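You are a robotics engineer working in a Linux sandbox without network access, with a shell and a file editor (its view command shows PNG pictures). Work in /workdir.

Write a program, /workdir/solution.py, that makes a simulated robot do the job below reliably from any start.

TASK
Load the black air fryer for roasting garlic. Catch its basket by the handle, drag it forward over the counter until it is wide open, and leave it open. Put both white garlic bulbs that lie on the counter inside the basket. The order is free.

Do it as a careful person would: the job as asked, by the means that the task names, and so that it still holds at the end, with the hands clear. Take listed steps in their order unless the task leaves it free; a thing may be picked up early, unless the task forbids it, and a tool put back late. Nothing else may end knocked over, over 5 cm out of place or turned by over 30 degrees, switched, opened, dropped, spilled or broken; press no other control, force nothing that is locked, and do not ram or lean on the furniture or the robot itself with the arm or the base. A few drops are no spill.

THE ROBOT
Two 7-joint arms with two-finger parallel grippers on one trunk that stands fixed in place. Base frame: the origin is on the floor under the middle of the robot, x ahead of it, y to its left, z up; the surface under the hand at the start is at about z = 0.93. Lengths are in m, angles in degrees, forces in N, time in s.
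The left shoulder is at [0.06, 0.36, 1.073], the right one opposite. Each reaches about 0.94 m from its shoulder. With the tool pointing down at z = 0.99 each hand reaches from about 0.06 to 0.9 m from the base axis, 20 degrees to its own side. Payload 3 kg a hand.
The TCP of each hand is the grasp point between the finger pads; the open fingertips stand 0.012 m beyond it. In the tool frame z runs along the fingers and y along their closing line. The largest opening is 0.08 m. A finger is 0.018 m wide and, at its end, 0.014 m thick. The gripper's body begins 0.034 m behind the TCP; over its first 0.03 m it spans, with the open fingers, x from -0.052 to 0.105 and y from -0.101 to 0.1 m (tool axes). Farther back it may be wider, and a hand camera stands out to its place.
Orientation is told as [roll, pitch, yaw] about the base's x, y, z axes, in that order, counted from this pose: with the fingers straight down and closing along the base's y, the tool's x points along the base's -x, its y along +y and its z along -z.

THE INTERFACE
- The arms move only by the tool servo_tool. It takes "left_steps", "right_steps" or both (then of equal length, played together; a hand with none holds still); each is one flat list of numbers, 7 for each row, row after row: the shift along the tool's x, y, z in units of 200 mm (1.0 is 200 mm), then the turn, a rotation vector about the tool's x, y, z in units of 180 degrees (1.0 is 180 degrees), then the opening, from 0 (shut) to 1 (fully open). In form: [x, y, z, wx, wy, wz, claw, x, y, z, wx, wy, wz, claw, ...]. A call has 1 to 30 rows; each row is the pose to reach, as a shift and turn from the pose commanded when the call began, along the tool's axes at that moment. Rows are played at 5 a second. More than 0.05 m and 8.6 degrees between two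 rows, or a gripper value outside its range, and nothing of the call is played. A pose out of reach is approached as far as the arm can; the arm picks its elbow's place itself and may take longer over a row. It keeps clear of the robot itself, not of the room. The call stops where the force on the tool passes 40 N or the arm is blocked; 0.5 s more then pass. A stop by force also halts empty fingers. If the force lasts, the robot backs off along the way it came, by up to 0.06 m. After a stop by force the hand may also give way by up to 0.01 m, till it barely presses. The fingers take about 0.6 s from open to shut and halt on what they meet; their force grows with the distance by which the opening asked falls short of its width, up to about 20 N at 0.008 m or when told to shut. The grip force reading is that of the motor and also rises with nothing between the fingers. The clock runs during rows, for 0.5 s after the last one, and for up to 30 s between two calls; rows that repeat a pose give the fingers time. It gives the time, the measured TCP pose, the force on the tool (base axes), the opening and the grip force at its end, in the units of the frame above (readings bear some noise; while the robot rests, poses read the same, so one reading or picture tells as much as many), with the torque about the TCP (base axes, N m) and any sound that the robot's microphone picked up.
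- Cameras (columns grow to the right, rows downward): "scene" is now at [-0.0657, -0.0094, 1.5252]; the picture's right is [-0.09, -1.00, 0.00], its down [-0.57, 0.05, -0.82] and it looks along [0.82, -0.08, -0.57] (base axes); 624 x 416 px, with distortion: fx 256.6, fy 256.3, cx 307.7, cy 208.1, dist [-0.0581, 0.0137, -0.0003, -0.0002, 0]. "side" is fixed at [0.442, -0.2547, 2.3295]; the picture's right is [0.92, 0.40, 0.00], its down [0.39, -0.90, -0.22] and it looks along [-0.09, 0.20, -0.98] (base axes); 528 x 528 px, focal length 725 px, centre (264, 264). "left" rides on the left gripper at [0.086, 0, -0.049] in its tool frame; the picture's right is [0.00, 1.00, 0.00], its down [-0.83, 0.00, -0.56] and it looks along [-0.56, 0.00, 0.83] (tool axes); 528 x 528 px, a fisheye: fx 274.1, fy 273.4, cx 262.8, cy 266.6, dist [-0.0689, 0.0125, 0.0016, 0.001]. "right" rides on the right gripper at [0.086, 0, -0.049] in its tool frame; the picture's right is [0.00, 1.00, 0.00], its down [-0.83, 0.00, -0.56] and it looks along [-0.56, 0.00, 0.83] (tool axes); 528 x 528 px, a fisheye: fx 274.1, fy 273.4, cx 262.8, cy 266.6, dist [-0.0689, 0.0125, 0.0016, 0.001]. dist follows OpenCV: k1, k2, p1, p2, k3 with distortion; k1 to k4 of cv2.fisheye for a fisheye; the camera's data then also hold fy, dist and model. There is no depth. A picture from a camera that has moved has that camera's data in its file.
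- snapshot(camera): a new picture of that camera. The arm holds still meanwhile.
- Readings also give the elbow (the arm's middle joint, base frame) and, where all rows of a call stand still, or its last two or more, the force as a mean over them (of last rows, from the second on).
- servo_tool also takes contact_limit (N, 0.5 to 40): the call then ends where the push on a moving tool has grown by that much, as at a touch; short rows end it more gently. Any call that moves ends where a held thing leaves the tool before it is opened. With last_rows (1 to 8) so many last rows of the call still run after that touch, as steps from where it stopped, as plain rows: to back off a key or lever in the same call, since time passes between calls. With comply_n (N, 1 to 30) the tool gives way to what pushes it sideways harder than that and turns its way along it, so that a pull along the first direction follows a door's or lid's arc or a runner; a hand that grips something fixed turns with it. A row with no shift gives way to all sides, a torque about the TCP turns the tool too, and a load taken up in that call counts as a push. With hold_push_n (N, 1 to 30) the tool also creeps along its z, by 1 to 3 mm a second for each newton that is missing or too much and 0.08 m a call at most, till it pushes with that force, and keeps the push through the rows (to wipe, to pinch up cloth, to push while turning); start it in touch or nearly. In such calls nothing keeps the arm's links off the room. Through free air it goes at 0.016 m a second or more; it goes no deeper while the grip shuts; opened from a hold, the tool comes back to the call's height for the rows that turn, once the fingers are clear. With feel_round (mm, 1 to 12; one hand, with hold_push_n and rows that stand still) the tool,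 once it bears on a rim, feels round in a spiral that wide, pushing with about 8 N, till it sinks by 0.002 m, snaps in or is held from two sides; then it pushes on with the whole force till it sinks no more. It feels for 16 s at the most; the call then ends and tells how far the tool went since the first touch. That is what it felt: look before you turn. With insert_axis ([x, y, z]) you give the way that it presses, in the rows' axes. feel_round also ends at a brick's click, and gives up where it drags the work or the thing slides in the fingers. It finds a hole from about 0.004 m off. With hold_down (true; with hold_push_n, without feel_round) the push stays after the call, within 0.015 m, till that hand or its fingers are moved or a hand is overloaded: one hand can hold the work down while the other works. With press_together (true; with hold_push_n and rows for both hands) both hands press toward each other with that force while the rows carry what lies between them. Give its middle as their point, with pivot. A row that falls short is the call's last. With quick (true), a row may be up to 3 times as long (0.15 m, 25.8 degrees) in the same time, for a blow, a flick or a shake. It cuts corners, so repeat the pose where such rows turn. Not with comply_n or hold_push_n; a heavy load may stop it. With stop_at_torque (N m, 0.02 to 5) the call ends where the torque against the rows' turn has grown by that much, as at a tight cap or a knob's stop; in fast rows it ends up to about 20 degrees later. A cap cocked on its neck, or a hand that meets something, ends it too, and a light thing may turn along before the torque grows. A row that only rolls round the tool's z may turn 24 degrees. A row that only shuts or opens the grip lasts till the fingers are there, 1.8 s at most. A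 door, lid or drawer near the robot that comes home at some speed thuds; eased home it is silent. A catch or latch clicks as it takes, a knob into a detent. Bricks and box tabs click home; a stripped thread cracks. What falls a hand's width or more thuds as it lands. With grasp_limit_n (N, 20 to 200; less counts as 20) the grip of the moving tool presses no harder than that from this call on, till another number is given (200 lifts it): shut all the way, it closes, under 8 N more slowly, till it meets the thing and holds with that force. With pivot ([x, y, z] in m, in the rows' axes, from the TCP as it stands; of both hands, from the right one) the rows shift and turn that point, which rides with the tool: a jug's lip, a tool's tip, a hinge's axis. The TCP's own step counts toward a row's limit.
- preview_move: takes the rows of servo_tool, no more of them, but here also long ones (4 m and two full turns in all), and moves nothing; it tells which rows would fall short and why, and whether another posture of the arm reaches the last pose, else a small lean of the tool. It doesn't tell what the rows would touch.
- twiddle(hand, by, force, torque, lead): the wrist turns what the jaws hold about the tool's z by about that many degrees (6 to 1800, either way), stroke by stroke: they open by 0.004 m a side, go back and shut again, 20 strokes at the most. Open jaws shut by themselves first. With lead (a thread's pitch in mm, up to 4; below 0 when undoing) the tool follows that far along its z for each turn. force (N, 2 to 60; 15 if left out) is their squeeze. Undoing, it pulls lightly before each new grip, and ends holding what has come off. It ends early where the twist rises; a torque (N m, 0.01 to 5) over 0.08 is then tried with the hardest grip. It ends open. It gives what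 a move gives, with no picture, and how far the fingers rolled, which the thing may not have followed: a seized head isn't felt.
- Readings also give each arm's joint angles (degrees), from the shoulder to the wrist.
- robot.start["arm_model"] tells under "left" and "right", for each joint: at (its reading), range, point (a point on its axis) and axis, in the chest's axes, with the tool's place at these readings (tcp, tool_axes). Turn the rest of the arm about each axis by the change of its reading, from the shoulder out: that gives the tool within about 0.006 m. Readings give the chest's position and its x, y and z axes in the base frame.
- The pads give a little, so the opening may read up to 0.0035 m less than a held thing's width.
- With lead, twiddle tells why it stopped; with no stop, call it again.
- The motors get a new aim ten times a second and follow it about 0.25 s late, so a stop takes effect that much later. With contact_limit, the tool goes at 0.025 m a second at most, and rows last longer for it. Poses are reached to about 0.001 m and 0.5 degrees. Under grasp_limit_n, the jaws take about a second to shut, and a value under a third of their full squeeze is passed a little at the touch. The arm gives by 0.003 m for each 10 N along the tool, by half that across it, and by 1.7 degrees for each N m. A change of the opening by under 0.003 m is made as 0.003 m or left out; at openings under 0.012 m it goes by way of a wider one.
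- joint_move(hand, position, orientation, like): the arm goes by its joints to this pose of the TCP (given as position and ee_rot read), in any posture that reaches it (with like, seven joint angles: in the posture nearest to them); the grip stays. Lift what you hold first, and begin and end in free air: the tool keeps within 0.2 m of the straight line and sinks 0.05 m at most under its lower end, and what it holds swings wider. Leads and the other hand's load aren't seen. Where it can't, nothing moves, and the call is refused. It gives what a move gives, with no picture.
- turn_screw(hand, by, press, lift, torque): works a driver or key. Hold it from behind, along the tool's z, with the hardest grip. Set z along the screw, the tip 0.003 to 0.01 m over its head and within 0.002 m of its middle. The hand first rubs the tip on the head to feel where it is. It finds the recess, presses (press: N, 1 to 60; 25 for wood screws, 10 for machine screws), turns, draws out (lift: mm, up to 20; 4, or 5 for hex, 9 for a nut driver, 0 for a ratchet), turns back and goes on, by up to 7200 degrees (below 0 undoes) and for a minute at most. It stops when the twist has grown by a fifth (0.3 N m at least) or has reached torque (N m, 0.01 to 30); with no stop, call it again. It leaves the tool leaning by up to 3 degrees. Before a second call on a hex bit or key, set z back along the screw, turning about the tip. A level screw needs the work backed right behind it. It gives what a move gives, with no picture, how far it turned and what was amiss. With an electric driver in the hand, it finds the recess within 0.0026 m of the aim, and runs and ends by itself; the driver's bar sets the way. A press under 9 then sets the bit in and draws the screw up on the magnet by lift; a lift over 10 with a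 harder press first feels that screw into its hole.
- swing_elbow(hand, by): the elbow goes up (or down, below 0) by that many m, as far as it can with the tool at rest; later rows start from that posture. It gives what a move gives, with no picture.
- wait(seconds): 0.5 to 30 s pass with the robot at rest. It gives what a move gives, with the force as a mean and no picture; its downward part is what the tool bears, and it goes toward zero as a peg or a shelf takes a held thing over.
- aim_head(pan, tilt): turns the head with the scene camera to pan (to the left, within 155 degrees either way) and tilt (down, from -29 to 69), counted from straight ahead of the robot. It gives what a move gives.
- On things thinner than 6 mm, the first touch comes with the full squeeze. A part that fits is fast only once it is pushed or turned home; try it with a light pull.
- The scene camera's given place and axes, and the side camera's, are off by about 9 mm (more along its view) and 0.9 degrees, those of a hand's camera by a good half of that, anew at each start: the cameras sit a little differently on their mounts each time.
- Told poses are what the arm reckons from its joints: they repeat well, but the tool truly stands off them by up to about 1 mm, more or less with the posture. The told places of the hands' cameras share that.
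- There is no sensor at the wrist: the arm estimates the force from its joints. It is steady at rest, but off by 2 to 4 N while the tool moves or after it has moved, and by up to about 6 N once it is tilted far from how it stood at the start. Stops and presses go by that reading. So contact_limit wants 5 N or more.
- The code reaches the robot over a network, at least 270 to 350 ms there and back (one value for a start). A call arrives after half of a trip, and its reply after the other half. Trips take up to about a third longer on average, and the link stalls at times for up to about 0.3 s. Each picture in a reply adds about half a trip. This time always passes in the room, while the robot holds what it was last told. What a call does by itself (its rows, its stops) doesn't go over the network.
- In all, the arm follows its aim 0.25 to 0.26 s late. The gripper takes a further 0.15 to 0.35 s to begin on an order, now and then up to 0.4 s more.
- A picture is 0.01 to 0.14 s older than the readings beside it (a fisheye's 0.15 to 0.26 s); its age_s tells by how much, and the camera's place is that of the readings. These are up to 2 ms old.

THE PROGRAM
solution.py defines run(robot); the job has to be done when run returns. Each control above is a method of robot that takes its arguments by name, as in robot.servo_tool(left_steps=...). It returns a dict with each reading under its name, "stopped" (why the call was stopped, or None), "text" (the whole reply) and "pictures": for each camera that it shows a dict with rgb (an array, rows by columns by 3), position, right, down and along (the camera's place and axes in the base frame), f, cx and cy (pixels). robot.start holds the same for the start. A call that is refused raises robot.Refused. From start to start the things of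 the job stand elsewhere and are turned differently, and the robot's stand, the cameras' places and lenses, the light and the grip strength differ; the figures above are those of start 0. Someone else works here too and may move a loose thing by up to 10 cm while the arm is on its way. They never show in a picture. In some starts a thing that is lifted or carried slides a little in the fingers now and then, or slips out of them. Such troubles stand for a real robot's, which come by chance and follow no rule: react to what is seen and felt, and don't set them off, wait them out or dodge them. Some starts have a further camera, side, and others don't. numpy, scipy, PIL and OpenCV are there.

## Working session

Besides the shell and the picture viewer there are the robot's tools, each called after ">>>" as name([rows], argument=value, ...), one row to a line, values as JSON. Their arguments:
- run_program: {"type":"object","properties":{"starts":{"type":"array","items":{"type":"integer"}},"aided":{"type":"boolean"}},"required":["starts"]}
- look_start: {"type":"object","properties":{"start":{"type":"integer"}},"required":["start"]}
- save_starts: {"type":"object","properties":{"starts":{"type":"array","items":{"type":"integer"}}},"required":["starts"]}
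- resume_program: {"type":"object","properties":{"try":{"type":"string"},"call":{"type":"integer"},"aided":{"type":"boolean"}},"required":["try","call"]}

Start 0 reads:
time_s: 0.0
left_position: [0.4506, 0.1798, 1.1816]
left_ee_rot: [0.0, 0.0, 0.0]
left_force: [0.0, 0.0, 0.0]
left_wrist_torque: [0.0, 0.0, 0.0]
left_finger_gap: 0.08
left_gripper_force: 0.0
left_joint angles: [18.7, -23.6, 5.1, 126.7, 2.1, 76.9, 22.9]
left_elbow: [0.009, 0.3699, 1.3949]
right_position: [0.5722, -0.2083, 1.1724]
right_ee_rot: [0.0, 0.0, 0.0]
right_force: [0.0, 0.0, 0.0]
right_wrist_torque: [0.0, 0.0, 0.0]
right_finger_gap: 0.08
right_gripper_force: 0.0
right_joint angles: [11.1, -5.2, 5.2, 109.6, 0.5, 75.6, 16.1]
right_elbow: [0.111, -0.342, 1.3951]
chest position: [0.0001, -0.0001, 1.073]
chest axes: [[1.0, 0.0, 0.0], [0.0, 1.0, 0.0], [0.0, 0.0, 1.0]]
head pan, tilt: [-5.4, 34.6]
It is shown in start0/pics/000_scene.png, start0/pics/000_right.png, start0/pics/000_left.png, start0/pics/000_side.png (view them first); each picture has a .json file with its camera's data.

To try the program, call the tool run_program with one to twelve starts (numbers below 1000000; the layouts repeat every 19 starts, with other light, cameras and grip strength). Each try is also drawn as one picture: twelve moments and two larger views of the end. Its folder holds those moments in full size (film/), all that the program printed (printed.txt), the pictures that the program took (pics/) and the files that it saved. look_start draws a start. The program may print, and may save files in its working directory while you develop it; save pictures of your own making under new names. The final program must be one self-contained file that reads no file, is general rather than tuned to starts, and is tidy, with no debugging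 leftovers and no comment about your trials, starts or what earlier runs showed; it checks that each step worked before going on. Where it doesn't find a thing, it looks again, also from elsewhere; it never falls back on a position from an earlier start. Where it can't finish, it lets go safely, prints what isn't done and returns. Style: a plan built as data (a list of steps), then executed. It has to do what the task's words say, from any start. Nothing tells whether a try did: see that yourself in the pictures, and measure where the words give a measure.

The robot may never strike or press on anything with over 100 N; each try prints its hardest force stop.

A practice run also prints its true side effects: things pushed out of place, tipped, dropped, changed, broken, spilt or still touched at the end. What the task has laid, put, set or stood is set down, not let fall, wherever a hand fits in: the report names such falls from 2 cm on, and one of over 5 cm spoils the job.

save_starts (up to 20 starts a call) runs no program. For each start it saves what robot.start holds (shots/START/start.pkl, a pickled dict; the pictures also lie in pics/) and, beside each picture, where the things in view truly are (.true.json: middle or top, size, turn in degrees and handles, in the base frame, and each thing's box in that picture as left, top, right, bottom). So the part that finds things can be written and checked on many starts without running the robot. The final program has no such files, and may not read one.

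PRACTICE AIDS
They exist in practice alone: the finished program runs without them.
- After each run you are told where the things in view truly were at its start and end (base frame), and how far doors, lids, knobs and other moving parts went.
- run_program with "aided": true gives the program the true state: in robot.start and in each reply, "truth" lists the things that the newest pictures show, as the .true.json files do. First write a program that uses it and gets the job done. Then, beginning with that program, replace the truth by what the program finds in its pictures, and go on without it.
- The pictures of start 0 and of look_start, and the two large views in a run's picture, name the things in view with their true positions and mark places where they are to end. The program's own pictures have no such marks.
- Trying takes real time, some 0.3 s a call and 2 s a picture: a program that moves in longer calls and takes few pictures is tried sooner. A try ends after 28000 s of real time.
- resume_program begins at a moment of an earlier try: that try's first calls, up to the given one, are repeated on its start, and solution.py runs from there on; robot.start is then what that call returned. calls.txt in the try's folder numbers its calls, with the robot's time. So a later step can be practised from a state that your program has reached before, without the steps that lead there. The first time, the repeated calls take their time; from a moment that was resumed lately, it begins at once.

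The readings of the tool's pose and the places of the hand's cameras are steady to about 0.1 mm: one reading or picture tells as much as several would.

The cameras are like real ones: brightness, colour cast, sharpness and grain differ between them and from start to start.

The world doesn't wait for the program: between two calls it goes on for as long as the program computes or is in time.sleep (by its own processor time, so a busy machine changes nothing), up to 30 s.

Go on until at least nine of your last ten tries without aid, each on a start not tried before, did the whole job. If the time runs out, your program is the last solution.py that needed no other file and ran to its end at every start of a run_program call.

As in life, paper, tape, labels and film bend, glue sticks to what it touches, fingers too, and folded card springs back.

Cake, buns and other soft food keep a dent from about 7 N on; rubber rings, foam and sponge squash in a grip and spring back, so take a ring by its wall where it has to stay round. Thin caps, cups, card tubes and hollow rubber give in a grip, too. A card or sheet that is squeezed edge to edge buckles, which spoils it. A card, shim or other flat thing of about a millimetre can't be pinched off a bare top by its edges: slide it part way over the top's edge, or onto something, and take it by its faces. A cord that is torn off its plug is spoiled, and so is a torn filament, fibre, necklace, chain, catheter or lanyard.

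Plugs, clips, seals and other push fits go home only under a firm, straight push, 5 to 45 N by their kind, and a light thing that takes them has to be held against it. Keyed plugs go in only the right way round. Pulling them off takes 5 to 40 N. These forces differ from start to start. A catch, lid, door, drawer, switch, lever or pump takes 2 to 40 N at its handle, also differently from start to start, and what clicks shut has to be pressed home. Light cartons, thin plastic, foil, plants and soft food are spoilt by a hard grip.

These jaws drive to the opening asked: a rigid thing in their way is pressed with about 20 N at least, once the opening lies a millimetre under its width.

```bash
cd /workdir; ls -laR . | head -50; for f in start0/pics/*.json; do echo $f; cat $f; echo; done; nproc; python3 -V; pip list 2>/dev/null | head -50
```

```text
.:
total 16
drwxr-xr-x  4 agent agent 4096 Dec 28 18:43 .
drwxr-xr-x 22 root  root  4096 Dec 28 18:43 ..
drwxr-xr-x  2 agent agent 4096 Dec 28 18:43 pics
drwxr-xr-x  3 agent agent 4096 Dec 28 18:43 start0

./pics:
total 8
drwxr-xr-x 2 agent agent 4096 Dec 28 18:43 .
drwxr-xr-x 4 agent agent 4096 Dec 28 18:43 ..

./start0:
total 12
drwxr-xr-x 3 agent agent 4096 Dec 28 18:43 .
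drwxr-xr-x 4 agent agent 4096 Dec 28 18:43 ..
drwxr-xr-x 2 agent agent 4096 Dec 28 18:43 pics

./start0/pics:
total 1620
drwxr-xr-x 2 agent agent   4096 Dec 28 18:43 .
drwxr-xr-x 3 agent agent   4096 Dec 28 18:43 ..
-rw-r--r-- 1 agent agent    268 Jan  1  1970 000_left.json
-rw-r--r-- 1 agent agent 345809 Jan  1  1970 000_left.png
-rw-r--r-- 1 agent agent    269 Jan  1  1970 000_right.json
-rw-r--r-- 1 agent agent 429342 Jan  1  1970 000_right.png
-rw-r--r-- 1 agent agent    280 Jan  1  1970 000_scene.json
-rw-r--r-- 1 agent agent 422680 Jan  1  1970 000_scene.png
-rw-r--r-- 1 agent agent    197 Jan  1  1970 000_side.json
-rw-r--r-- 1 agent agent 429487 Jan  1  1970 000_side.png
start0/pics/000_left.json
{"position": [0.3638, 0.1799, 1.23], "right": [-0.0003, 1.0, 0.0002], "down": [0.8272, 0.0002, 0.5619], "along": [0.5619, 0.0004, -0.8272], "f": 274.1, "cx": 262.8, "cy": 266.6, "fy": 273.4, "dist": [-0.0689, 0.0125, 0.0016, 0.001], "model": "fisheye", "age_s": 0.246}
start0/pics/000_right.json
{"position": [0.4844, -0.2093, 1.2201], "right": [-0.0005, 1.0, 0.0003], "down": [0.827, 0.0002, 0.5623], "along": [0.5623, 0.0006, -0.827], "f": 274.1, "cx": 262.8, "cy": 266.6, "fy": 273.4, "dist": [-0.0689, 0.0125, 0.0016, 0.001], "model": "fisheye", "age_s": 0.204}
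start0/pics/000_scene.json
{"position": [-0.0657, -0.0094, 1.5252], "right": [-0.0949, -0.9955, 0.0], "down": [-0.5652, 0.0539, -0.8232], "along": [0.8194, -0.0781, -0.5678], "f": 256.6, "cx": 307.7, "cy": 208.1, "fy": 256.3, "dist": [-0.0581, 0.0137, -0.0003, -0.0002, 0], "model": "radial", "age_s": 0.02}
start0/pics/000_side.json
{"position": [0.442, -0.2547, 2.3295], "right": [0.9179, 0.3968, 0.0], "down": [0.3871, -0.8955, -0.2194], "along": [-0.0871, 0.2014, -0.9756], "f": 725.3, "cx": 264.0, "cy": 264.0, "age_s": 0.073}
2
Python 3.13.15
```

View /workdir/start0/pics/000_scene.png

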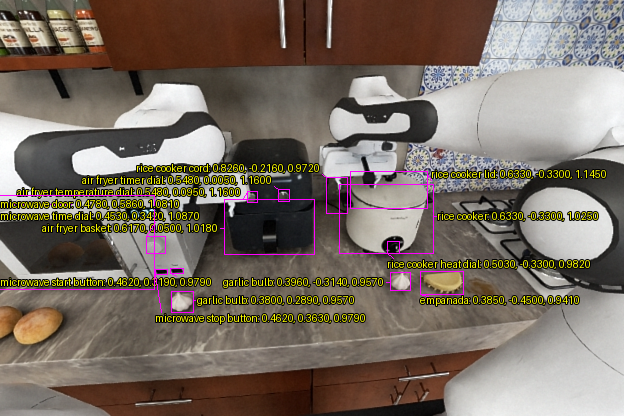

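View /workdir/start0/pics/000_right.png

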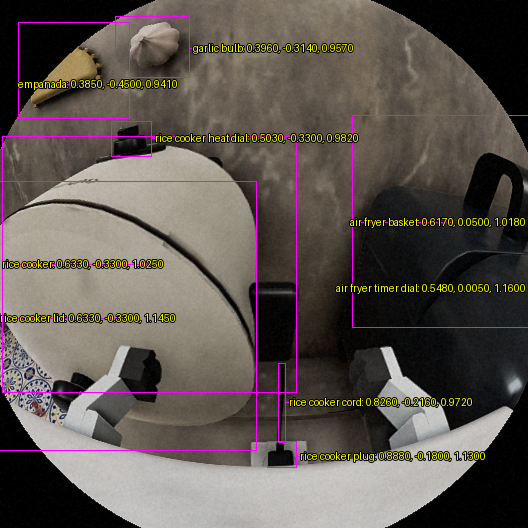

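View /workdir/start0/pics/000_left.png

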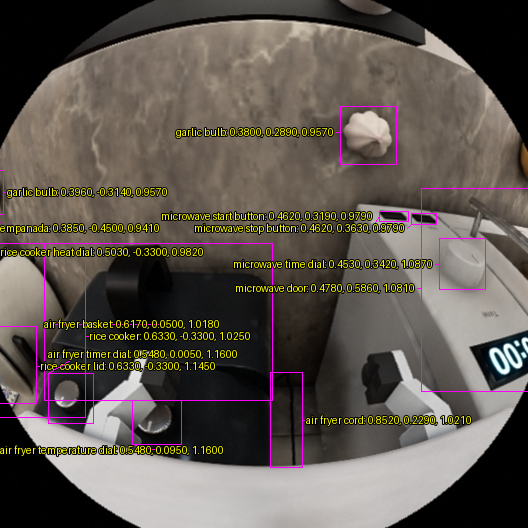

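View /workdir/start0/pics/000_side.png

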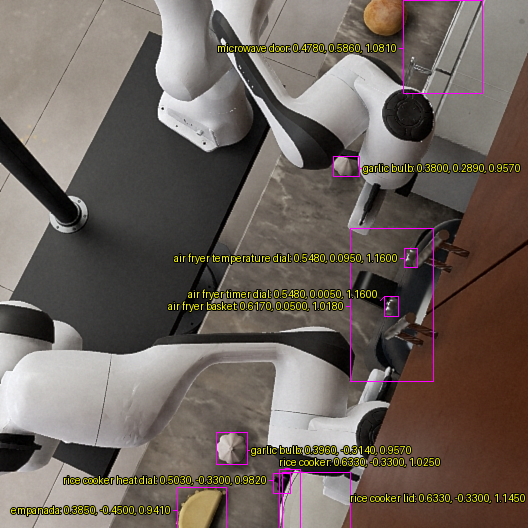

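>>> save_starts(starts=[0,1,2,3,4,5,6,7,8,9,10,11,12,13,14,15,16,17,18])

```text
shots/0: start.pkl, pics/000_scene.true.json, pics/000_right.true.json, pics/000_left.true.json, pics/000_side.true.json
shots/1: start.pkl, pics/000_scene.true.json, pics/000_right.true.json, pics/000_left.true.json, pics/000_side.true.json
shots/2: start.pkl, pics/000_scene.true.json, pics/000_right.true.json, pics/000_left.true.json, pics/000_side.true.json
shots/3: start.pkl, pics/000_scene.true.json, pics/000_right.true.json, pics/000_left.true.json, pics/000_side.true.json
shots/4: start.pkl, pics/000_scene.true.json, pics/000_right.true.json, pics/000_left.true.json, pics/000_side.true.json
shots/5: start.pkl, pics/000_scene.true.json, pics/000_right.true.json, pics/000_left.true.json, pics/000_side.true.json
shots/6: start.pkl, pics/000_scene.true.json, pics/000_right.true.json, pics/000_left.true.json, pics/000_side.true.json
shots/7: start.pkl, pics/000_scene.true.json, pics/000_right.true.json, pics/000_left.true.json, pics/000_side.true.json
shots/8: start.pkl, pics/000_scene.true.json, pics/000_right.true.json, pics/000_left.true.json, pics/000_side.true.json
shots/9: start.pkl, pics/000_scene.true.json, pics/000_right.true.json, pics/000_left.true.json, pics/000_side.true.json
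shots/10: start.pkl, pics/000_scene.true.json, pics/000_right.true.json, pics/000_left.true.json, pics/000_side.true.json
shots/11: start.pkl, pics/000_scene.true.json, pics/000_right.true.json, pics/000_left.true.json, pics/000_side.true.json
shots/12: start.pkl, pics/000_scene.true.json, pics/000_right.true.json, pics/000_left.true.json, pics/000_side.true.json
shots/13: start.pkl, pics/000_scene.true.json, pics/000_right.true.json, pics/000_left.true.json, pics/000_side.true.json
shots/14: start.pkl, pics/000_scene.true.json, pics/000_right.true.json, pics/000_left.true.json, pics/000_side.true.json
shots/15: start.pkl, pics/000_scene.true.json, pics/000_right.true.json, pics/000_left.true.json, pics/000_side.true.json
shots/16: start.pkl, pics/000_scene.true.json, pics/000_right.true.json, pics/000_left.true.json, pics/000_side.true.json
shots/17: start.pkl, pics/000_scene.true.json, pics/000_right.true.json, pics/000_left.true.json, pics/000_side.true.json
shots/18: start.pkl, pics/000_scene.true.json, pics/000_right.true.json, pics/000_left.true.json, pics/000_side.true.json
```

```bash
cd /workdir; ls shots/0/pics; cat shots/0/pics/000_scene.true.json; echo; python3 -c "
import pickle,pprint
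s=pickle.load(open('shots/0/start.pkl','rb'))
for k,v in s.items():
    if k=='pictures':
        for c,p in v.items(): print(c,{a:(b.shape if hasattr(b,'shape') else b) for a,b in p.items()})
    else: print(k,':',v)
"; python3 -c "import cv2,scipy,numpy,PIL;print(cv2.__version__,scipy.__version__,numpy.__version__)"; python3 -c "import torch"; python3 -c "import sklearn"; python3 -c "import matplotlib"; free -g
```

```text
000_left.json
000_left.png
000_left.true.json
000_right.json
000_right.png
000_right.true.json
000_scene.json
000_scene.png
000_scene.true.json
000_side.json
000_side.png
000_side.true.json
{"time_s": 0.0, "things": [{"name": "air fryer basket", "centre": [0.617, 0.05, 1.018], "handles": [[0.492, 0.05, 1.036]], "moves": "slides", "axis": [-1.0, 0.0, 0.0], "now": 0.0, "shut_open": [0.0, 0.195], "box": [224, 199, 314, 254]}, {"name": "garlic bulb", "centre": [0.38, 0.289, 0.957], "size": [0.054, 0.054, 0.054], "yaw": 109.0, "tilt": 0, "foot_top_z": [0.93, 0.984], "box": [171, 291, 193, 312]}, {"name": "garlic bulb", "centre": [0.396, -0.314, 0.957], "size": [0.054, 0.054, 0.054], "yaw": -4.0, "tilt": 0, "foot_top_z": [0.93, 0.984], "box": [390, 272, 410, 290]}, {"name": "air fryer temperature dial", "centre": [0.548, 0.095, 1.16], "handles": [[0.547, 0.095, 1.16]], "moves": "turns", "axis": [1.0, 0.0, 0.0], "pivot": [0.555, 0.095, 1.16], "now": 0.0, "shut_open": [0.0, 270.0], "box": [247, 191, 257, 202]}, {"name": "rice cooker lid", "centre": [0.633, -0.33, 1.145], "size": [0.24, 0.236, 0.063], "yaw": -90.0, "tilt": 0, "foot_top_z": [1.113, 1.176], "handles": [[0.633, -0.33, 1.168]], "box": [350, 171, 427, 208]}, {"name": "microwave time dial", "centre": [0.453, 0.342, 1.087], "handles": [[0.45, 0.342, 1.087]], "moves": "turns", "axis": [1.0, 0.0, 0.0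], "pivot": [0.464, 0.342, 1.087], "now": -0.0, "shut_open": [0.0, 330.0], "box": [146, 236, 165, 253]}, {"name": "air fryer timer dial", "centre": [0.548, 0.005, 1.16], "handles": [[0.547, 0.005, 1.16]], "moves": "turns", "axis": [1.0, 0.0, 0.0], "pivot": [0.555, 0.005, 1.16], "now": 0.0, "shut_open": [0.0, 270.0], "box": [278, 189, 289, 201]}, {"name": "rice cooker", "centre": [0.633, -0.33, 1.025], "size": [0.3, 0.236, 0.19], "yaw": -90.0, "tilt": 0, "foot_top_z": [0.93, 1.12], "handles": [[0.633, -0.47, 1.082], [0.633, -0.19, 1.082]], "box": [339, 184, 433, 253]}, {"name": "rice cooker heat dial", "centre": [0.503, -0.33, 0.982], "handles": [[0.504, -0.33, 0.982]], "moves": "turns", "axis": [-1.0, 0.0, 0.0], "pivot": [0.513, -0.33, 0.982], "now": 210.0, "shut_open": [210.0, 0.0], "box": [387, 241, 399, 253]}, {"name": "microwave start button", "centre": [0.462, 0.319, 0.979], "handles": [[0.46, 0.319, 0.979]], "moves": "slides", "axis": [1.0, 0.0, 0.0], "now": -0.0, "shut_open": [0.0, 0.002], "box": [170, 268, 183, 273]}, {"name": "microwave stop button", "centre": [0.462, 0.363, 0.979], "handles": [[0.46, 0.363, 0.979]], "moves": "slides", "axis": [1.0, 0.0, 0.0], "now": -0.0, "shut_open": [0.0, 0.002], "box": [155, 269, 167, 274]}, {"name": "rice cooker plug", "centre": [0.888, -0.18, 1.13], "size": [0.036, 0.04, 0.043], "yaw": -90.0, "tilt": 90, "foot_top_z": [1.11, 1.15]}, {"name": "rice cooker cord", "centre": [0.826, -0.216, 0.972], "corners": [[0.745, -0.33, 0.955], [0.745, -0.33, 0.955], [0.877, -0.18, 1.1], [0.855, -0.17, 0.934]], "top_z": 1.1, "box": [326, 177, 347, 213]}, {"name": "empanada", "centre": [0.385, -0.45, 0.941], "size": [0.116, 0.059, 0.022], "yaw": 90.0, "tilt": 0, "foot_top_z": [0.93, 0.952], "box": [420, 271, 463, 294]}, {"name": "microwave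 door", "centre": [0.478, 0.586, 1.081], "handles": [[0.426, 0.426, 1.081]], "moves": "turns", "axis": [0.0, 0.0, -1.0], "pivot": [0.464, 0.773, 1.075], "now": 0.0, "shut_open": [0.0, 100.0], "box": [-11, 195, 154, 289]}, {"name": "air fryer cord", "centre": [0.852, 0.229, 1.021], "corners": [[0.786, 0.203, 0.968], [0.79, 0.187, 0.98], [0.878, 0.235, 1.163], [0.871, 0.238, 0.969]], "top_z": 1.17}]}
stopped : None
text : time_s: 0.0
left_position: [0.4506, 0.1798, 1.1816]
left_ee_rot: [0.0, 0.0, 0.0]
left_force: [0.0, 0.0, 0.0]
left_wrist_torque: [0.0, 0.0, 0.0]
left_finger_gap: 0.08
left_gripper_force: 0.0
left_joint angles: [18.7, -23.6, 5.1, 126.7, 2.1, 76.9, 22.9]
left_elbow: [0.009, 0.3699, 1.3949]
right_position: [0.5722, -0.2083, 1.1724]
right_ee_rot: [0.0, 0.0, 0.0]
right_force: [0.0, 0.0, 0.0]
right_wrist_torque: [0.0, 0.0, 0.0]
right_finger_gap: 0.08
right_gripper_force: 0.0
right_joint angles: [11.1, -5.2, 5.2, 109.6, 0.5, 75.6, 16.1]
right_elbow: [0.111, -0.342, 1.3951]
chest position: [0.0001, -0.0001, 1.073]
chest axes: [[1.0, 0.0, 0.0], [0.0, 1.0, 0.0], [0.0, 0.0, 1.0]]
head pan, tilt: [-5.4, 34.6]
time_s : 0.0
left_position : [0.4506, 0.1798, 1.1816]
left_ee_rot : [0.0, 0.0, 0.0]
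left_force : [0.0, 0.0, 0.0]
left_wrist_torque : [0.0, 0.0, 0.0]
left_finger_gap : 0.08
left_gripper_force : 0.0
left_joint angles : [18.7, -23.6, 5.1, 126.7, 2.1, 76.9, 22.9]
left_elbow : [0.009, 0.3699, 1.3949]
right_position : [0.5722, -0.2083, 1.1724]
right_ee_rot : [0.0, 0.0, 0.0]
right_force : [0.0, 0.0, 0.0]
right_wrist_torque : [0.0, 0.0, 0.0]
right_finger_gap : 0.08
right_gripper_force : 0.0
right_joint angles : [11.1, -5.2, 5.2, 109.6, 0.5, 75.6, 16.1]
right_elbow : [0.111, -0.342, 1.3951]
chest position : [0.0001, -0.0001, 1.073]
chest axes : [[1.0, 0.0, 0.0], [0.0, 1.0, 0.0], [0.0, 0.0, 1.0]]
head pan, tilt : [-5.4, 34.6]
scene {'position': (3,), 'right': (3,), 'down': (3,), 'along': (3,), 'f': 256.6, 'cx': 307.7, 'cy': 208.1, 'fy': 256.3, 'dist': (5,), 'model': 'radial', 'age_s': 0.02, 'rgb': (416, 624, 3)}
right {'position': (3,), 'right': (3,), 'down': (3,), 'along': (3,), 'f': 274.1, 'cx': 262.8, 'cy': 266.6, 'fy': 273.4, 'dist': (4,), 'model': 'fisheye', 'age_s': 0.204, 'rgb': (528, 528, 3)}
left {'position': (3,), 'right': (3,), 'down': (3,), 'along': (3,), 'f': 274.1, 'cx': 262.8, 'cy': 266.6, 'fy': 273.4, 'dist': (4,), 'model': 'fisheye', 'age_s': 0.246, 'rgb': (528, 528, 3)}
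side {'position': (3,), 'right': (3,), 'down': (3,), 'along': (3,), 'f': 725.3, 'cx': 264.0, 'cy': 264.0, 'age_s': 0.073, 'rgb': (528, 528, 3)}
arm_model : {'left': {'at': [18.73, -23.64, 5.06, 126.69, 2.1, 76.88, 22.89], 'range': [[-164.0, 164.0], [-99.0, 99.0], [-164.0, 164.0], [6.0, 174.0], [-164.0, 164.0], [-33.0, 179.0], [-209.0, 119.0]], 'point': [[0.06, 0.36, 0.0], [0.06, 0.36, 0.0], [-0.06, 0.4007, 0.2895], [0.009, 0.3696, 0.3224], [0.3695, 0.214, 0.3155], [0.3695, 0.214, 0.3155], [0.4506, 0.1798, 0.2085]], 'axis': [[0.0, 0.0, -1.0], [0.3212, 0.947, 0.0], [0.3797, -0.1288, -0.9161], [0.3965, 0.9174, 0.0354], [-0.8971, 0.379, 0.2272], [0.3891, 0.9212, -0.0004], [0.0004, 0.0003, 1.0]], 'slides': [False, False, False, False, False, False, False], 'tcp': [0.4505, 0.1798, 0.1085], 'tool_axes': [[-1.0, 0.0001, 0.0004], [0.0001, 1.0, -0.0003], [-0.0004, -0.0003, -1.0]]}, 'right': {'at': [11.12, -5.22, 5.15, 109.6, 0.49, 75.6, 16.13], 'range': [[-164.0, 164.0], [-99.0, 99.0], [-164.0, 164.0], [6.0, 174.0], [-164.0, 164.0], [-33.0, 179.0], [-209.0, 119.0]], 'point': [[0.06, -0.36, 0.0], [0.06, -0.36, 0.0], [0.0318, -0.3655, 0.3147], [0.1107, -0.3425, 0.3222], [0.4875, -0.2328, 0.3065], [0.4875, -0.2328, 0.3065], [0.572, -0.2084, 0.1995]], 'axis': [[0.0, 0.0, 1.0], [-0.1928, 0.9812, 0.0], [-0.0893, -0.0175, 0.9959], [-0.2798, 0.96, -0.0082], [0.9304, 0.2691, -0.2488], [-0.2778, 0.9606, 0.0], [-0.0001, 0.0, -1.0]], 'slides': [False, False, False, False, False, False, False], 'tcp': [0.572, -0.2084, 0.0995], 'tool_axes': [[-1.0, 0.0, 0.0001], [0.0, 1.0, 0.0], [-0.0001, 0.0, -1.0]]}}
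4.12.0 1.16.1 2.3.5
               total        used        free      shared  buff/cache   available
Mem:               3           0           3           0           0           3
Swap:              0           0           0Traceback (most recent call last):
  File "<string>", line 1, in <module>
    import torch
ModuleNotFoundError: No module named 'torch'
Traceback (most recent call last):
  File "<string>", line 1, in <module>
    import sklearn
ModuleNotFoundError: No module named 'sklearn'
Traceback (most recent call last):
  File "<string>", line 1, in <module>
    import matplotlib
ModuleNotFoundError: No module named 'matplotlib'
```

```bash
cd /workdir; mkdir -p v; python3 -c "
import pickle,numpy as np,cv2
ims=[]
for i in range(19):
    s=pickle.load(open(f'shots/{i}/start.pkl','rb'))
    im=s['pictures']['scene']['rgb'][:,:,::-1].copy()
    print(i,im.shape,list(s['pictures']))
    im=cv2.resize(im,(624,416))
    cv2.putText(im,str(i),(5,25),0,0.9,(0,255,0),2)
    ims.append(im)
ims+= [np.zeros_like(ims[0])]*5
for k in range(4):
    a=ims[k*6:k*6+6]
    cv2.imwrite(f'v/scenes{k}.png',np.vstack([np.hstack(a[0:2]),np.hstack(a[2:4]),np.hstack(a[4:6])]))
"
```

```text
0 (416, 624, 3) ['scene', 'right', 'left', 'side']
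1 (416, 624, 3) ['scene', 'right', 'left', 'side']
2 (416, 624, 3) ['scene', 'right', 'left', 'side']
3 (416, 624, 3) ['scene', 'right', 'left', 'side']
4 (416, 624, 3) ['scene', 'right', 'left', 'side']
5 (416, 624, 3) ['scene', 'right', 'left', 'side']
6 (416, 624, 3) ['scene', 'right', 'left', 'side']
7 (416, 624, 3) ['scene', 'right', 'left', 'side']
8 (416, 624, 3) ['scene', 'right', 'left', 'side']
9 (416, 624, 3) ['scene', 'right', 'left', 'side']
10 (416, 624, 3) ['scene', 'right', 'left', 'side']
11 (416, 624, 3) ['scene', 'right', 'left', 'side']
12 (416, 624, 3) ['scene', 'right', 'left', 'side']
13 (416, 624, 3) ['scene', 'right', 'left', 'side']
14 (416, 624, 3) ['scene', 'right', 'left', 'side']
15 (416, 624, 3) ['scene', 'right', 'left', 'side']
16 (416, 624, 3) ['scene', 'right', 'left', 'side']
17 (416, 624, 3) ['scene', 'right', 'left', 'side']
18 (416, 624, 3) ['scene', 'right', 'left', 'side']
```

View /workdir/v/scenes0.png

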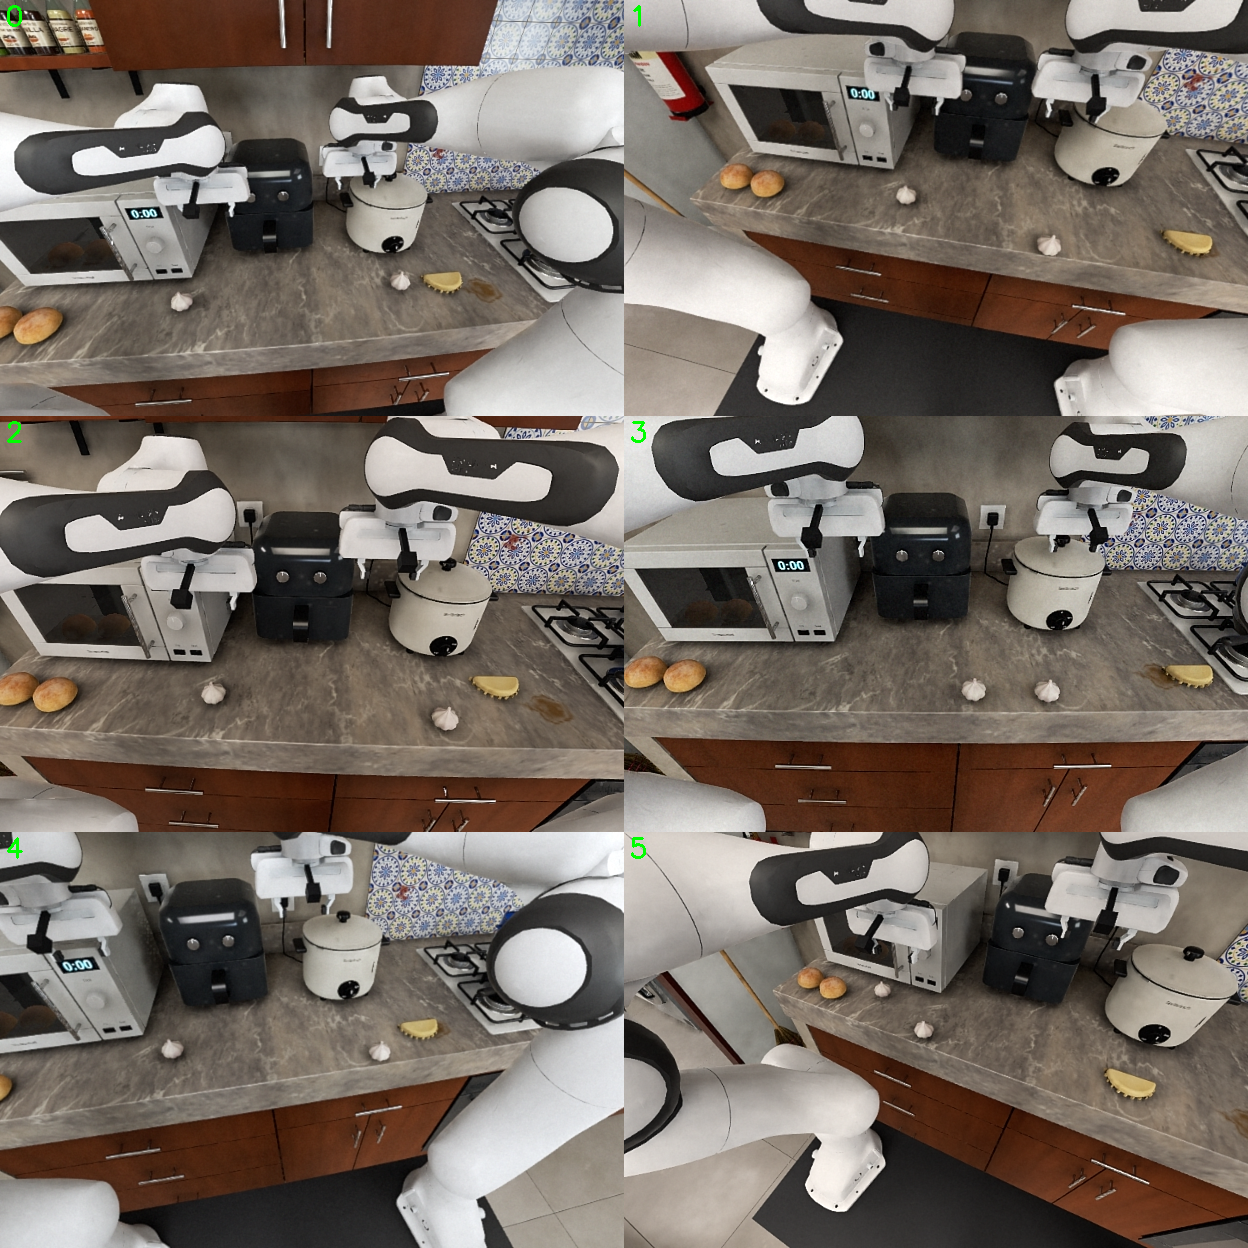

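View /workdir/v/scenes1.png

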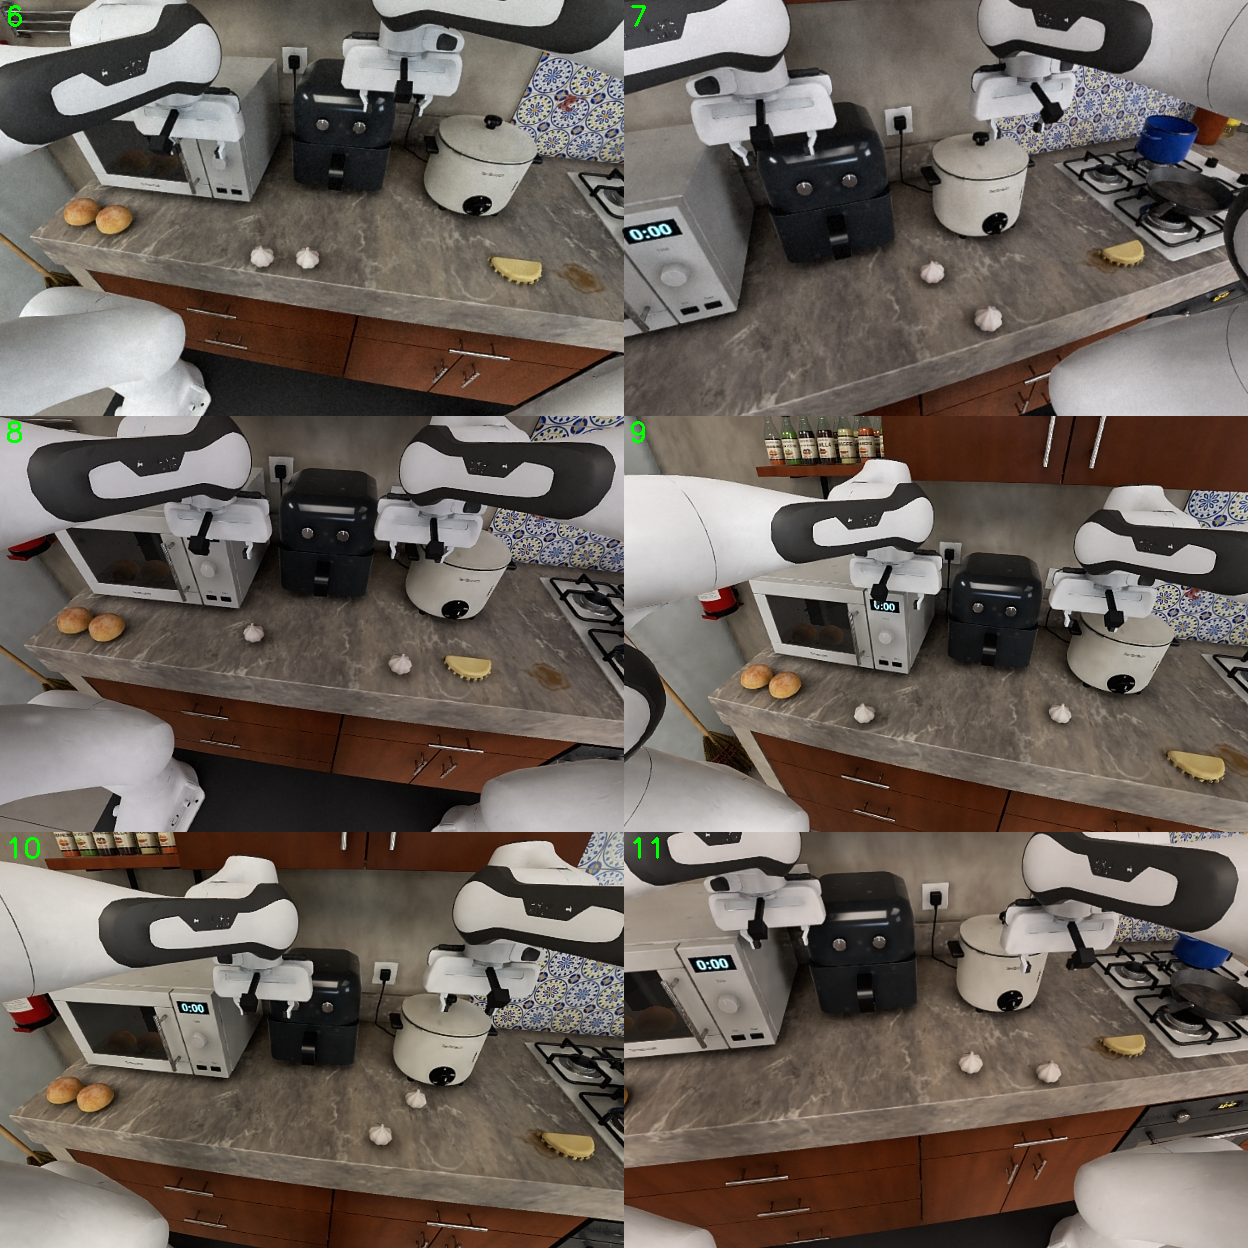

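View /workdir/v/scenes2.png

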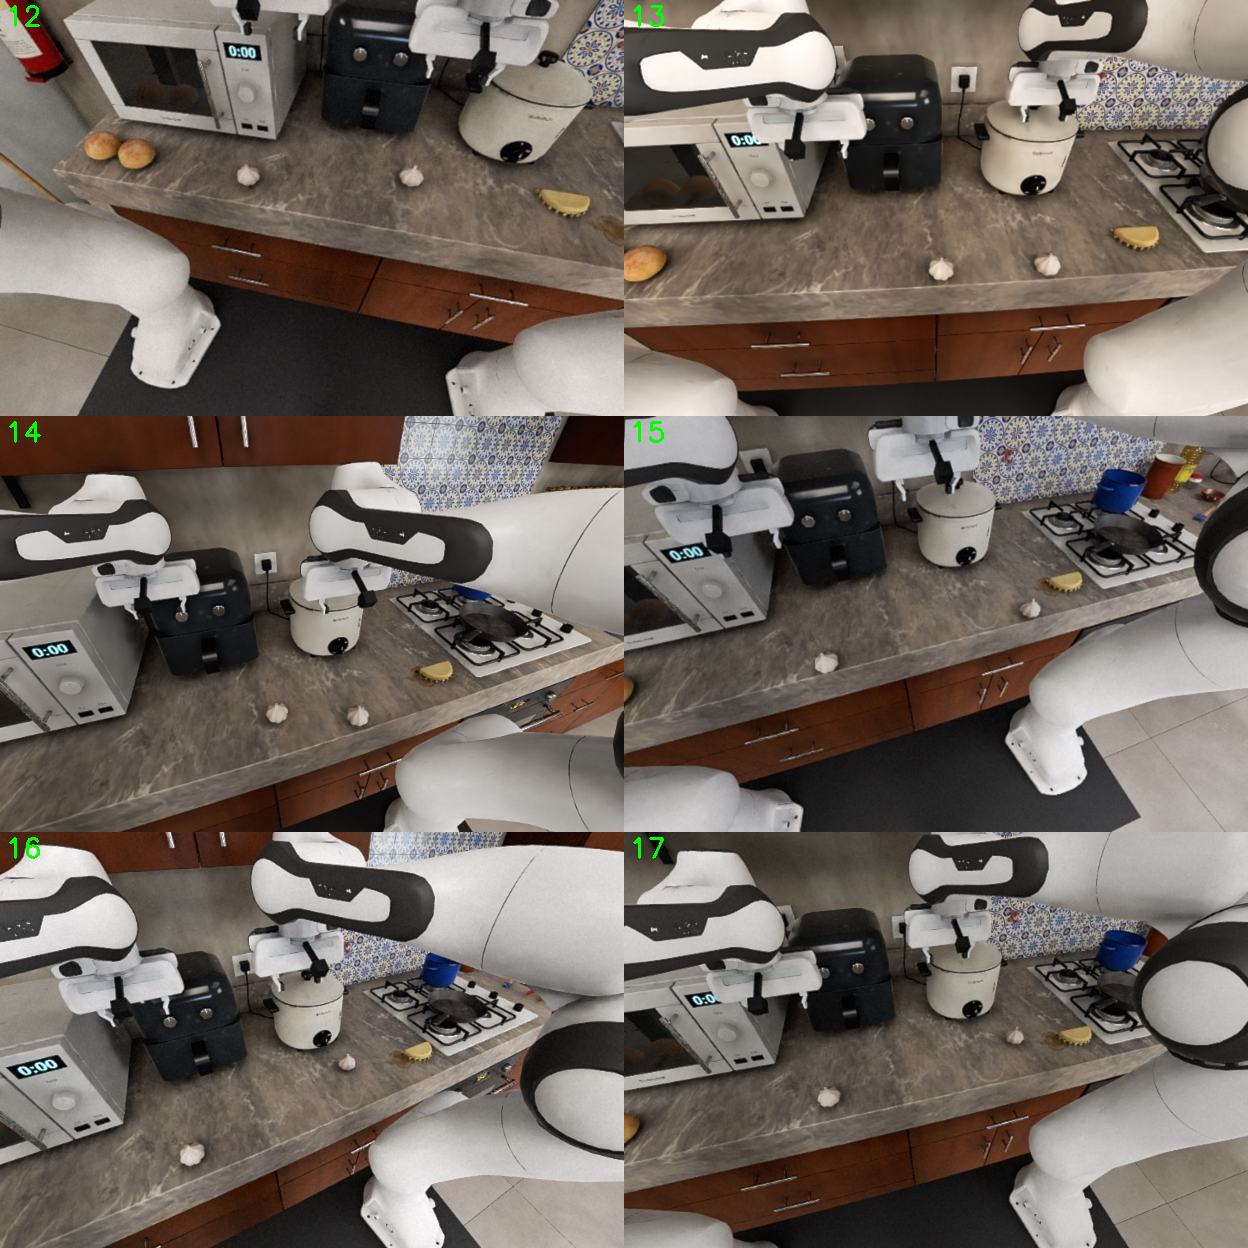

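```bash
cd /workdir; cat > tools.py <<'E'
import pickle,json,glob,numpy as np
def load(i):
    s=pickle.load(open(f'/workdir/shots/{i}/start.pkl','rb'))
    th={}
    for f in glob.glob(f'/workdir/shots/{i}/pics/*.true.json'):
        for t in json.load(open(f))['things']:
            th[(t['name'],tuple(t['centre']))]=t
    return s,list(th.values())
E
python3 -c "
from tools import *
for i in range(19):
    s,th=load(i)
    print('==',i,'L',s['left_position'],'R',s['right_position'],'chest',s['chest position'],s['head pan, tilt'], 'scene',s['pictures']['scene']['position'], s['pictures']['scene']['f'])
    for t in th:
        if t['name']=='air fryer basket': print('   basket',t['centre'],t['handles'],t['axis'],t['now'],t['shut_open'])
    for t in th:
        if t['name']=='garlic bulb': print('   garlic',t['centre'],t['size'],t['yaw'],t['tilt'],t['foot_top_z'])
    print('   ',[(t['name'],t['centre'][:2]) for t in th if 'size' in t and not any(w in t['name'] for w in ['garlic bulb','plug','lid'])], [t['centre'] for t in th if t['name']=='microwave door'])
"
```

```text
== 0 L [0.4506, 0.1798, 1.1816] R [0.5722, -0.2083, 1.1724] chest [0.0001, -0.0001, 1.073] [-5.4, 34.6] scene [-0.0657 -0.0094  1.5252] 256.6
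   basket [0.617, 0.05, 1.018] [[0.492, 0.05, 1.036]] [-1.0, 0.0, 0.0] 0.0 [0.0, 0.195]
   garlic [0.38, 0.289, 0.957] [0.054, 0.054, 0.054] 109.0 0 [0.93, 0.984]
   garlic [0.396, -0.314, 0.957] [0.054, 0.054, 0.054] -4.0 0 [0.93, 0.984]
    [('rice cooker', [0.633, -0.33]), ('empanada', [0.385, -0.45])] [[0.478, 0.586, 1.081]]
== 1 L [0.4616, 0.1499, 1.1863] R [0.4983, -0.1953, 1.1909] chest [-0.0001, -0.0001, 1.073] [10.4, 48.4] scene [-0.0785  0.0157  1.5027] 267.5
   basket [0.667, 0.0, 1.018] [[0.542, 0.0, 1.036]] [-1.0, 0.0, 0.0] 0.0 [0.0, 0.195]
   garlic [0.412, 0.17, 0.957] [0.054, 0.054, 0.054] -178.0 0 [0.93, 0.984]
   garlic [0.317, -0.205, 0.957] [0.054, 0.054, 0.054] -177.0 0 [0.93, 0.984]
    [('rice cooker', [0.683, -0.38])] [[0.528, 0.536, 1.081]]
== 2 L [0.4299, 0.2253, 1.1899] R [0.4684, -0.1264, 1.2438] chest [-0.0, 0.0002, 1.0729] [2.8, 36.5] scene [-0.0666  0.0047  1.5219] 309.3
   basket [0.667, 0.05, 1.018] [[0.542, 0.05, 1.036]] [-1.0, 0.0, 0.0] 0.0 [0.0, 0.195]
   garlic [0.407, 0.249, 0.957] [0.054, 0.054, 0.054] -139.0 0 [0.93, 0.984]
   garlic [0.357, -0.279, 0.957] [0.054, 0.054, 0.054] 98.0 0 [0.93, 0.984]
    [('rice cooker', [0.683, -0.33]), ('empanada', [0.462, -0.45])] [[0.528, 0.586, 1.081]]
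== 3 L [0.4826, 0.2057, 1.2548] R [0.5985, -0.306, 1.2083] chest [-0.0001, -0.0001, 1.0731] [1.2, 38.5] scene [-0.068   0.0019  1.5186] 321.2
   basket [0.717, 0.05, 1.018] [[0.592, 0.05, 1.036]] [-1.0, 0.0, 0.0] 0.0 [0.0, 0.195]
   garlic [0.397, -0.076, 0.957] [0.054, 0.054, 0.054] -103.0 0 [0.93, 0.984]
   garlic [0.393, -0.244, 0.957] [0.054, 0.054, 0.054] 62.0 0 [0.93, 0.984]
    [('rice cooker', [0.733, -0.33]), ('empanada', [0.445, -0.627])] [[0.578, 0.586, 1.081]]
== 4 L [0.5244, 0.3483, 1.2276] R [0.5465, -0.128, 1.2658] chest [-0.0, -0.0, 1.0731] [-11.9, 46.1] scene [-0.0767 -0.0184  1.5062] 289.9
   basket [0.717, 0.1, 1.018] [[0.592, 0.1, 1.036]] [-1.0, 0.0, 0.0] 0.0 [0.0, 0.195]
   garlic [0.488, 0.243, 0.957] [0.054, 0.054, 0.054] 73.0 0 [0.93, 0.984]
   garlic [0.378, -0.299, 0.957] [0.054, 0.054, 0.054] -172.0 0 [0.93, 0.984]
    [('rice cooker', [0.733, -0.28])] [[0.578, 0.636, 1.081]]
== 5 L [0.3686, 0.3645, 1.1896] R [0.4848, -0.0171, 1.2593] chest [-0.0, 0.0, 1.073] [25.8, 47.3] scene [-0.0846  0.0383  1.5045] 270.8
   basket [0.717, 0.1, 1.018] [[0.592, 0.1, 1.036]] [-1.0, 0.0, 0.0] 0.0 [0.0, 0.195]
   garlic [0.493, 0.518, 0.957] [0.054, 0.054, 0.054] 86.0 0 [0.93, 0.984]
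   garlic [0.388, 0.308, 0.957] [0.054, 0.054, 0.054] -170.0 0 [0.93, 0.984]
    [('empanada', [0.445, -0.239]), ('rice cooker', [0.733, -0.28])] [[0.578, 0.636, 1.081]]
== 6 L [0.3721, 0.3108, 1.2057] R [0.4814, -0.0515, 1.2699] chest [-0.0, -0.0001, 1.073] [9.8, 43.0] scene [-0.0731  0.0157  1.5112] 300.2
   basket [0.667, 0.05, 1.018] [[0.542, 0.05, 1.036]] [-1.0, 0.0, 0.0] 0.0 [0.0, 0.195]
   garlic [0.332, 0.197, 0.957] [0.054, 0.054, 0.054] 19.0 0 [0.93, 0.984]
   garlic [0.346, 0.09, 0.957] [0.054, 0.054, 0.054] -167.0 0 [0.93, 0.984]
    [('rice cooker', [0.683, -0.33])] [[0.528, 0.586, 1.081]]
== 7 L [0.4816, 0.0622, 1.2762] R [0.4657, -0.3731, 1.2596] chest [0.0, 0.0001, 1.073] [-18.3, 36.5] scene [-0.0714 -0.0307  1.5219] 336.8
   basket [0.617, 0.0, 1.018] [[0.492, 0.0, 1.036]] [-1.0, 0.0, 0.0] 0.0 [0.0, 0.195]
   garlic [0.437, -0.186, 0.957] [0.054, 0.054, 0.054] -18.0 0 [0.93, 0.984]
   garlic [0.284, -0.254, 0.957] [0.054, 0.054, 0.054] 65.0 0 [0.93, 0.984]
    [('rice cooker', [0.633, -0.38]), ('empanada', [0.346, -0.664])] []
== 8 L [0.4194, 0.2433, 1.2005] R [0.4891, -0.1601, 1.1878] chest [-0.0, 0.0, 1.073] [7.8, 45.9] scene [-0.0754  0.0121  1.5066] 286.2
   basket [0.667, 0.05, 1.018] [[0.542, 0.05, 1.036]] [-1.0, 0.0, 0.0] 0.0 [0.0, 0.195]
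   garlic [0.422, 0.215, 0.957] [0.054, 0.054, 0.054] 72.0 0 [0.93, 0.984]
   garlic [0.376, -0.169, 0.957] [0.054, 0.054, 0.054] 112.0 0 [0.93, 0.984]
    [('rice cooker', [0.683, -0.33]), ('empanada', [0.395, -0.347])] [[0.528, 0.586, 1.081]]
== 9 L [0.4817, 0.2223, 1.2417] R [0.5348, -0.2139, 1.2094] chest [-0.0, -0.0001, 1.0729] [13.1, 31.7] scene [-0.0661  0.0228  1.5304] 278.5
   basket [0.717, 0.0, 1.018] [[0.592, 0.0, 1.036]] [-1.0, 0.0, 0.0] 0.0 [0.0, 0.195]
   garlic [0.388, 0.303, 0.957] [0.054, 0.054, 0.054] 153.0 0 [0.93, 0.984]
   garlic [0.499, -0.203, 0.957] [0.054, 0.054, 0.054] -167.0 0 [0.93, 0.984]
    [('rice cooker', [0.733, -0.38]), ('empanada', [0.41, -0.5]), ('tin of sweetcorn', [0.789, -0.158])] [[0.578, 0.536, 1.081]]
== 10 L [0.4506, 0.1808, 1.221] R [0.4805, -0.2428, 1.243] chest [0.0001, 0.0002, 1.073] [8.3, 35.0] scene [-0.0665  0.0142  1.5246] 280.5
   basket [0.667, 0.1, 1.018] [[0.542, 0.1, 1.036]] [-1.0, 0.0, 0.0] 0.0 [0.0, 0.195]
   garlic [0.37, -0.098, 0.957] [0.054, 0.054, 0.054] 3.0 0 [0.93, 0.984]
   garlic [0.497, -0.202, 0.957] [0.054, 0.054, 0.054] -90.0 0 [0.93, 0.984]
    [('rice cooker', [0.683, -0.28]), ('empanada', [0.396, -0.556])] []
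== 11 L [0.583, 0.2043, 1.2104] R [0.4349, -0.3098, 1.2026] chest [0.0001, -0.0001, 1.0729] [-8.5, 43.4] scene [-0.0731 -0.0135  1.5105] 334.6
   basket [0.717, 0.05, 1.018] [[0.592, 0.05, 1.036]] [-1.0, 0.0, 0.0] 0.0 [0.0, 0.195]
   garlic [0.435, -0.181, 0.957] [0.054, 0.054, 0.054] -171.0 0 [0.93, 0.984]
   garlic [0.383, -0.353, 0.957] [0.054, 0.054, 0.054] -49.0 0 [0.93, 0.984]
    [('rice cooker', [0.733, -0.33]), ('empanada', [0.445, -0.6])] [[0.578, 0.586, 1.081]]
== 12 L [0.443, 0.1985, 1.2596] R [0.464, -0.1396, 1.2092] chest [-0.0001, -0.0001, 1.073] [12.7, 52.8] scene [-0.084   0.018   1.4962] 297.2
   basket [0.667, 0.0, 1.018] [[0.542, 0.0, 1.036]] [-1.0, 0.0, 0.0] 0.0 [0.0, 0.195]
   garlic [0.369, 0.265, 0.957] [0.054, 0.054, 0.054] -18.0 0 [0.93, 0.984]
   garlic [0.451, -0.126, 0.957] [0.054, 0.054, 0.054] 108.0 0 [0.93, 0.984]
    [('rice cooker', [0.683, -0.38]), ('empanada', [0.455, -0.5])] [[0.528, 0.536, 1.081]]
== 13 L [0.4513, 0.1783, 1.1798] R [0.5905, -0.3219, 1.1722] chest [-0.0001, -0.0001, 1.073] [-3.3, 42.5] scene [-0.0715 -0.0053  1.512 ] 304.9
   basket [0.667, 0.05, 1.018] [[0.542, 0.05, 1.036]] [-1.0, 0.0, 0.0] 0.0 [0.0, 0.195]
   garlic [0.33, -0.058, 0.957] [0.054, 0.054, 0.054] 125.0 0 [0.93, 0.984]
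   garlic [0.326, -0.296, 0.957] [0.054, 0.054, 0.054] 92.0 0 [0.93, 0.984]
    [('rice cooker', [0.683, -0.33]), ('empanada', [0.395, -0.563])] [[0.528, 0.586, 1.081]]
== 14 L [0.5334, 0.1357, 1.1935] R [0.4001, -0.2744, 1.2091] chest [-0.0002, 0.0001, 1.073] [-18.1, 35.0] scene [-0.0703 -0.0306  1.5244] 260.9
   basket [0.617, 0.05, 1.018] [[0.492, 0.05, 1.036]] [-1.0, 0.0, 0.0] 0.0 [0.0, 0.195]
   garlic [0.352, -0.091, 0.957] [0.054, 0.054, 0.054] 154.0 0 [0.93, 0.984]
   garlic [0.28, -0.284, 0.957] [0.054, 0.054, 0.054] -171.0 0 [0.93, 0.984]
    [('rice cooker', [0.633, -0.33]), ('empanada', [0.346, -0.6])] []
== 15 L [0.4455, 0.1918, 1.2052] R [0.4528, -0.1741, 1.2553] chest [0.0, -0.0002, 1.0729] [-17.2, 50.5] scene [-0.0831 -0.0251  1.4996] 264.1
   basket [0.667, 0.05, 1.018] [[0.542, 0.05, 1.036]] [-1.0, 0.0, 0.0] 0.0 [0.0, 0.195]
   garlic [0.317, 0.128, 0.957] [0.054, 0.054, 0.054] -177.0 0 [0.93, 0.984]
   garlic [0.324, -0.429, 0.957] [0.054, 0.054, 0.054] -139.0 0 [0.93, 0.984]
    [('rice cooker', [0.683, -0.33])] [[0.528, 0.586, 1.081]]
== 16 L [0.4779, 0.0849, 1.2354] R [0.4129, -0.2552, 1.2646] chest [0.0001, -0.0002, 1.0731] [-25.7, 38.8] scene [-0.0777 -0.0416  1.518 ] 252.9
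   basket [0.617, 0.0, 1.018] [[0.492, 0.0, 1.036]] [-1.0, 0.0, 0.0] 0.0 [0.0, 0.195]
   garlic [0.302, 0.078, 0.957] [0.054, 0.054, 0.054] 42.0 0 [0.93, 0.984]
   garlic [0.405, -0.413, 0.957] [0.054, 0.054, 0.054] 99.0 0 [0.93, 0.984]
    [('rice cooker', [0.633, -0.38]), ('tin of sweetcorn', [0.689, -0.158])] []
== 17 L [0.4503, 0.1803, 1.1718] R [0.5116, -0.2189, 1.2083] chest [-0.0001, 0.0001, 1.073] [-14.8, 43.4] scene [-0.0751 -0.0234  1.5106] 266.1
   basket [0.667, 0.05, 1.018] [[0.542, 0.05, 1.036]] [-1.0, 0.0, 0.0] 0.0 [0.0, 0.195]
   garlic [0.356, 0.132, 0.957] [0.054, 0.054, 0.054] 76.0 0 [0.93, 0.984]
   garlic [0.438, -0.425, 0.957] [0.054, 0.054, 0.054] -13.0 0 [0.93, 0.984]
    [('rice cooker', [0.683, -0.33])] [[0.528, 0.586, 1.081]]
== 18 L [0.5617, 0.2295, 1.2242] R [0.5252, -0.2111, 1.1707] chest [0.0002, -0.0001, 1.073] [6.0, 48.0] scene [-0.0772  0.0091  1.5033] 281.7
   basket [0.717, 0.05, 1.018] [[0.592, 0.05, 1.036]] [-1.0, 0.0, 0.0] 0.0 [0.0, 0.195]
   garlic [0.432, 0.29, 0.957] [0.054, 0.054, 0.054] 44.0 0 [0.93, 0.984]
   garlic [0.539, -0.269, 0.957] [0.054, 0.054, 0.054] 93.0 0 [0.93, 0.984]
    [('rice cooker', [0.733, -0.33]), ('empanada', [0.446, -0.555])] [[0.578, 0.586, 1.081]]
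```

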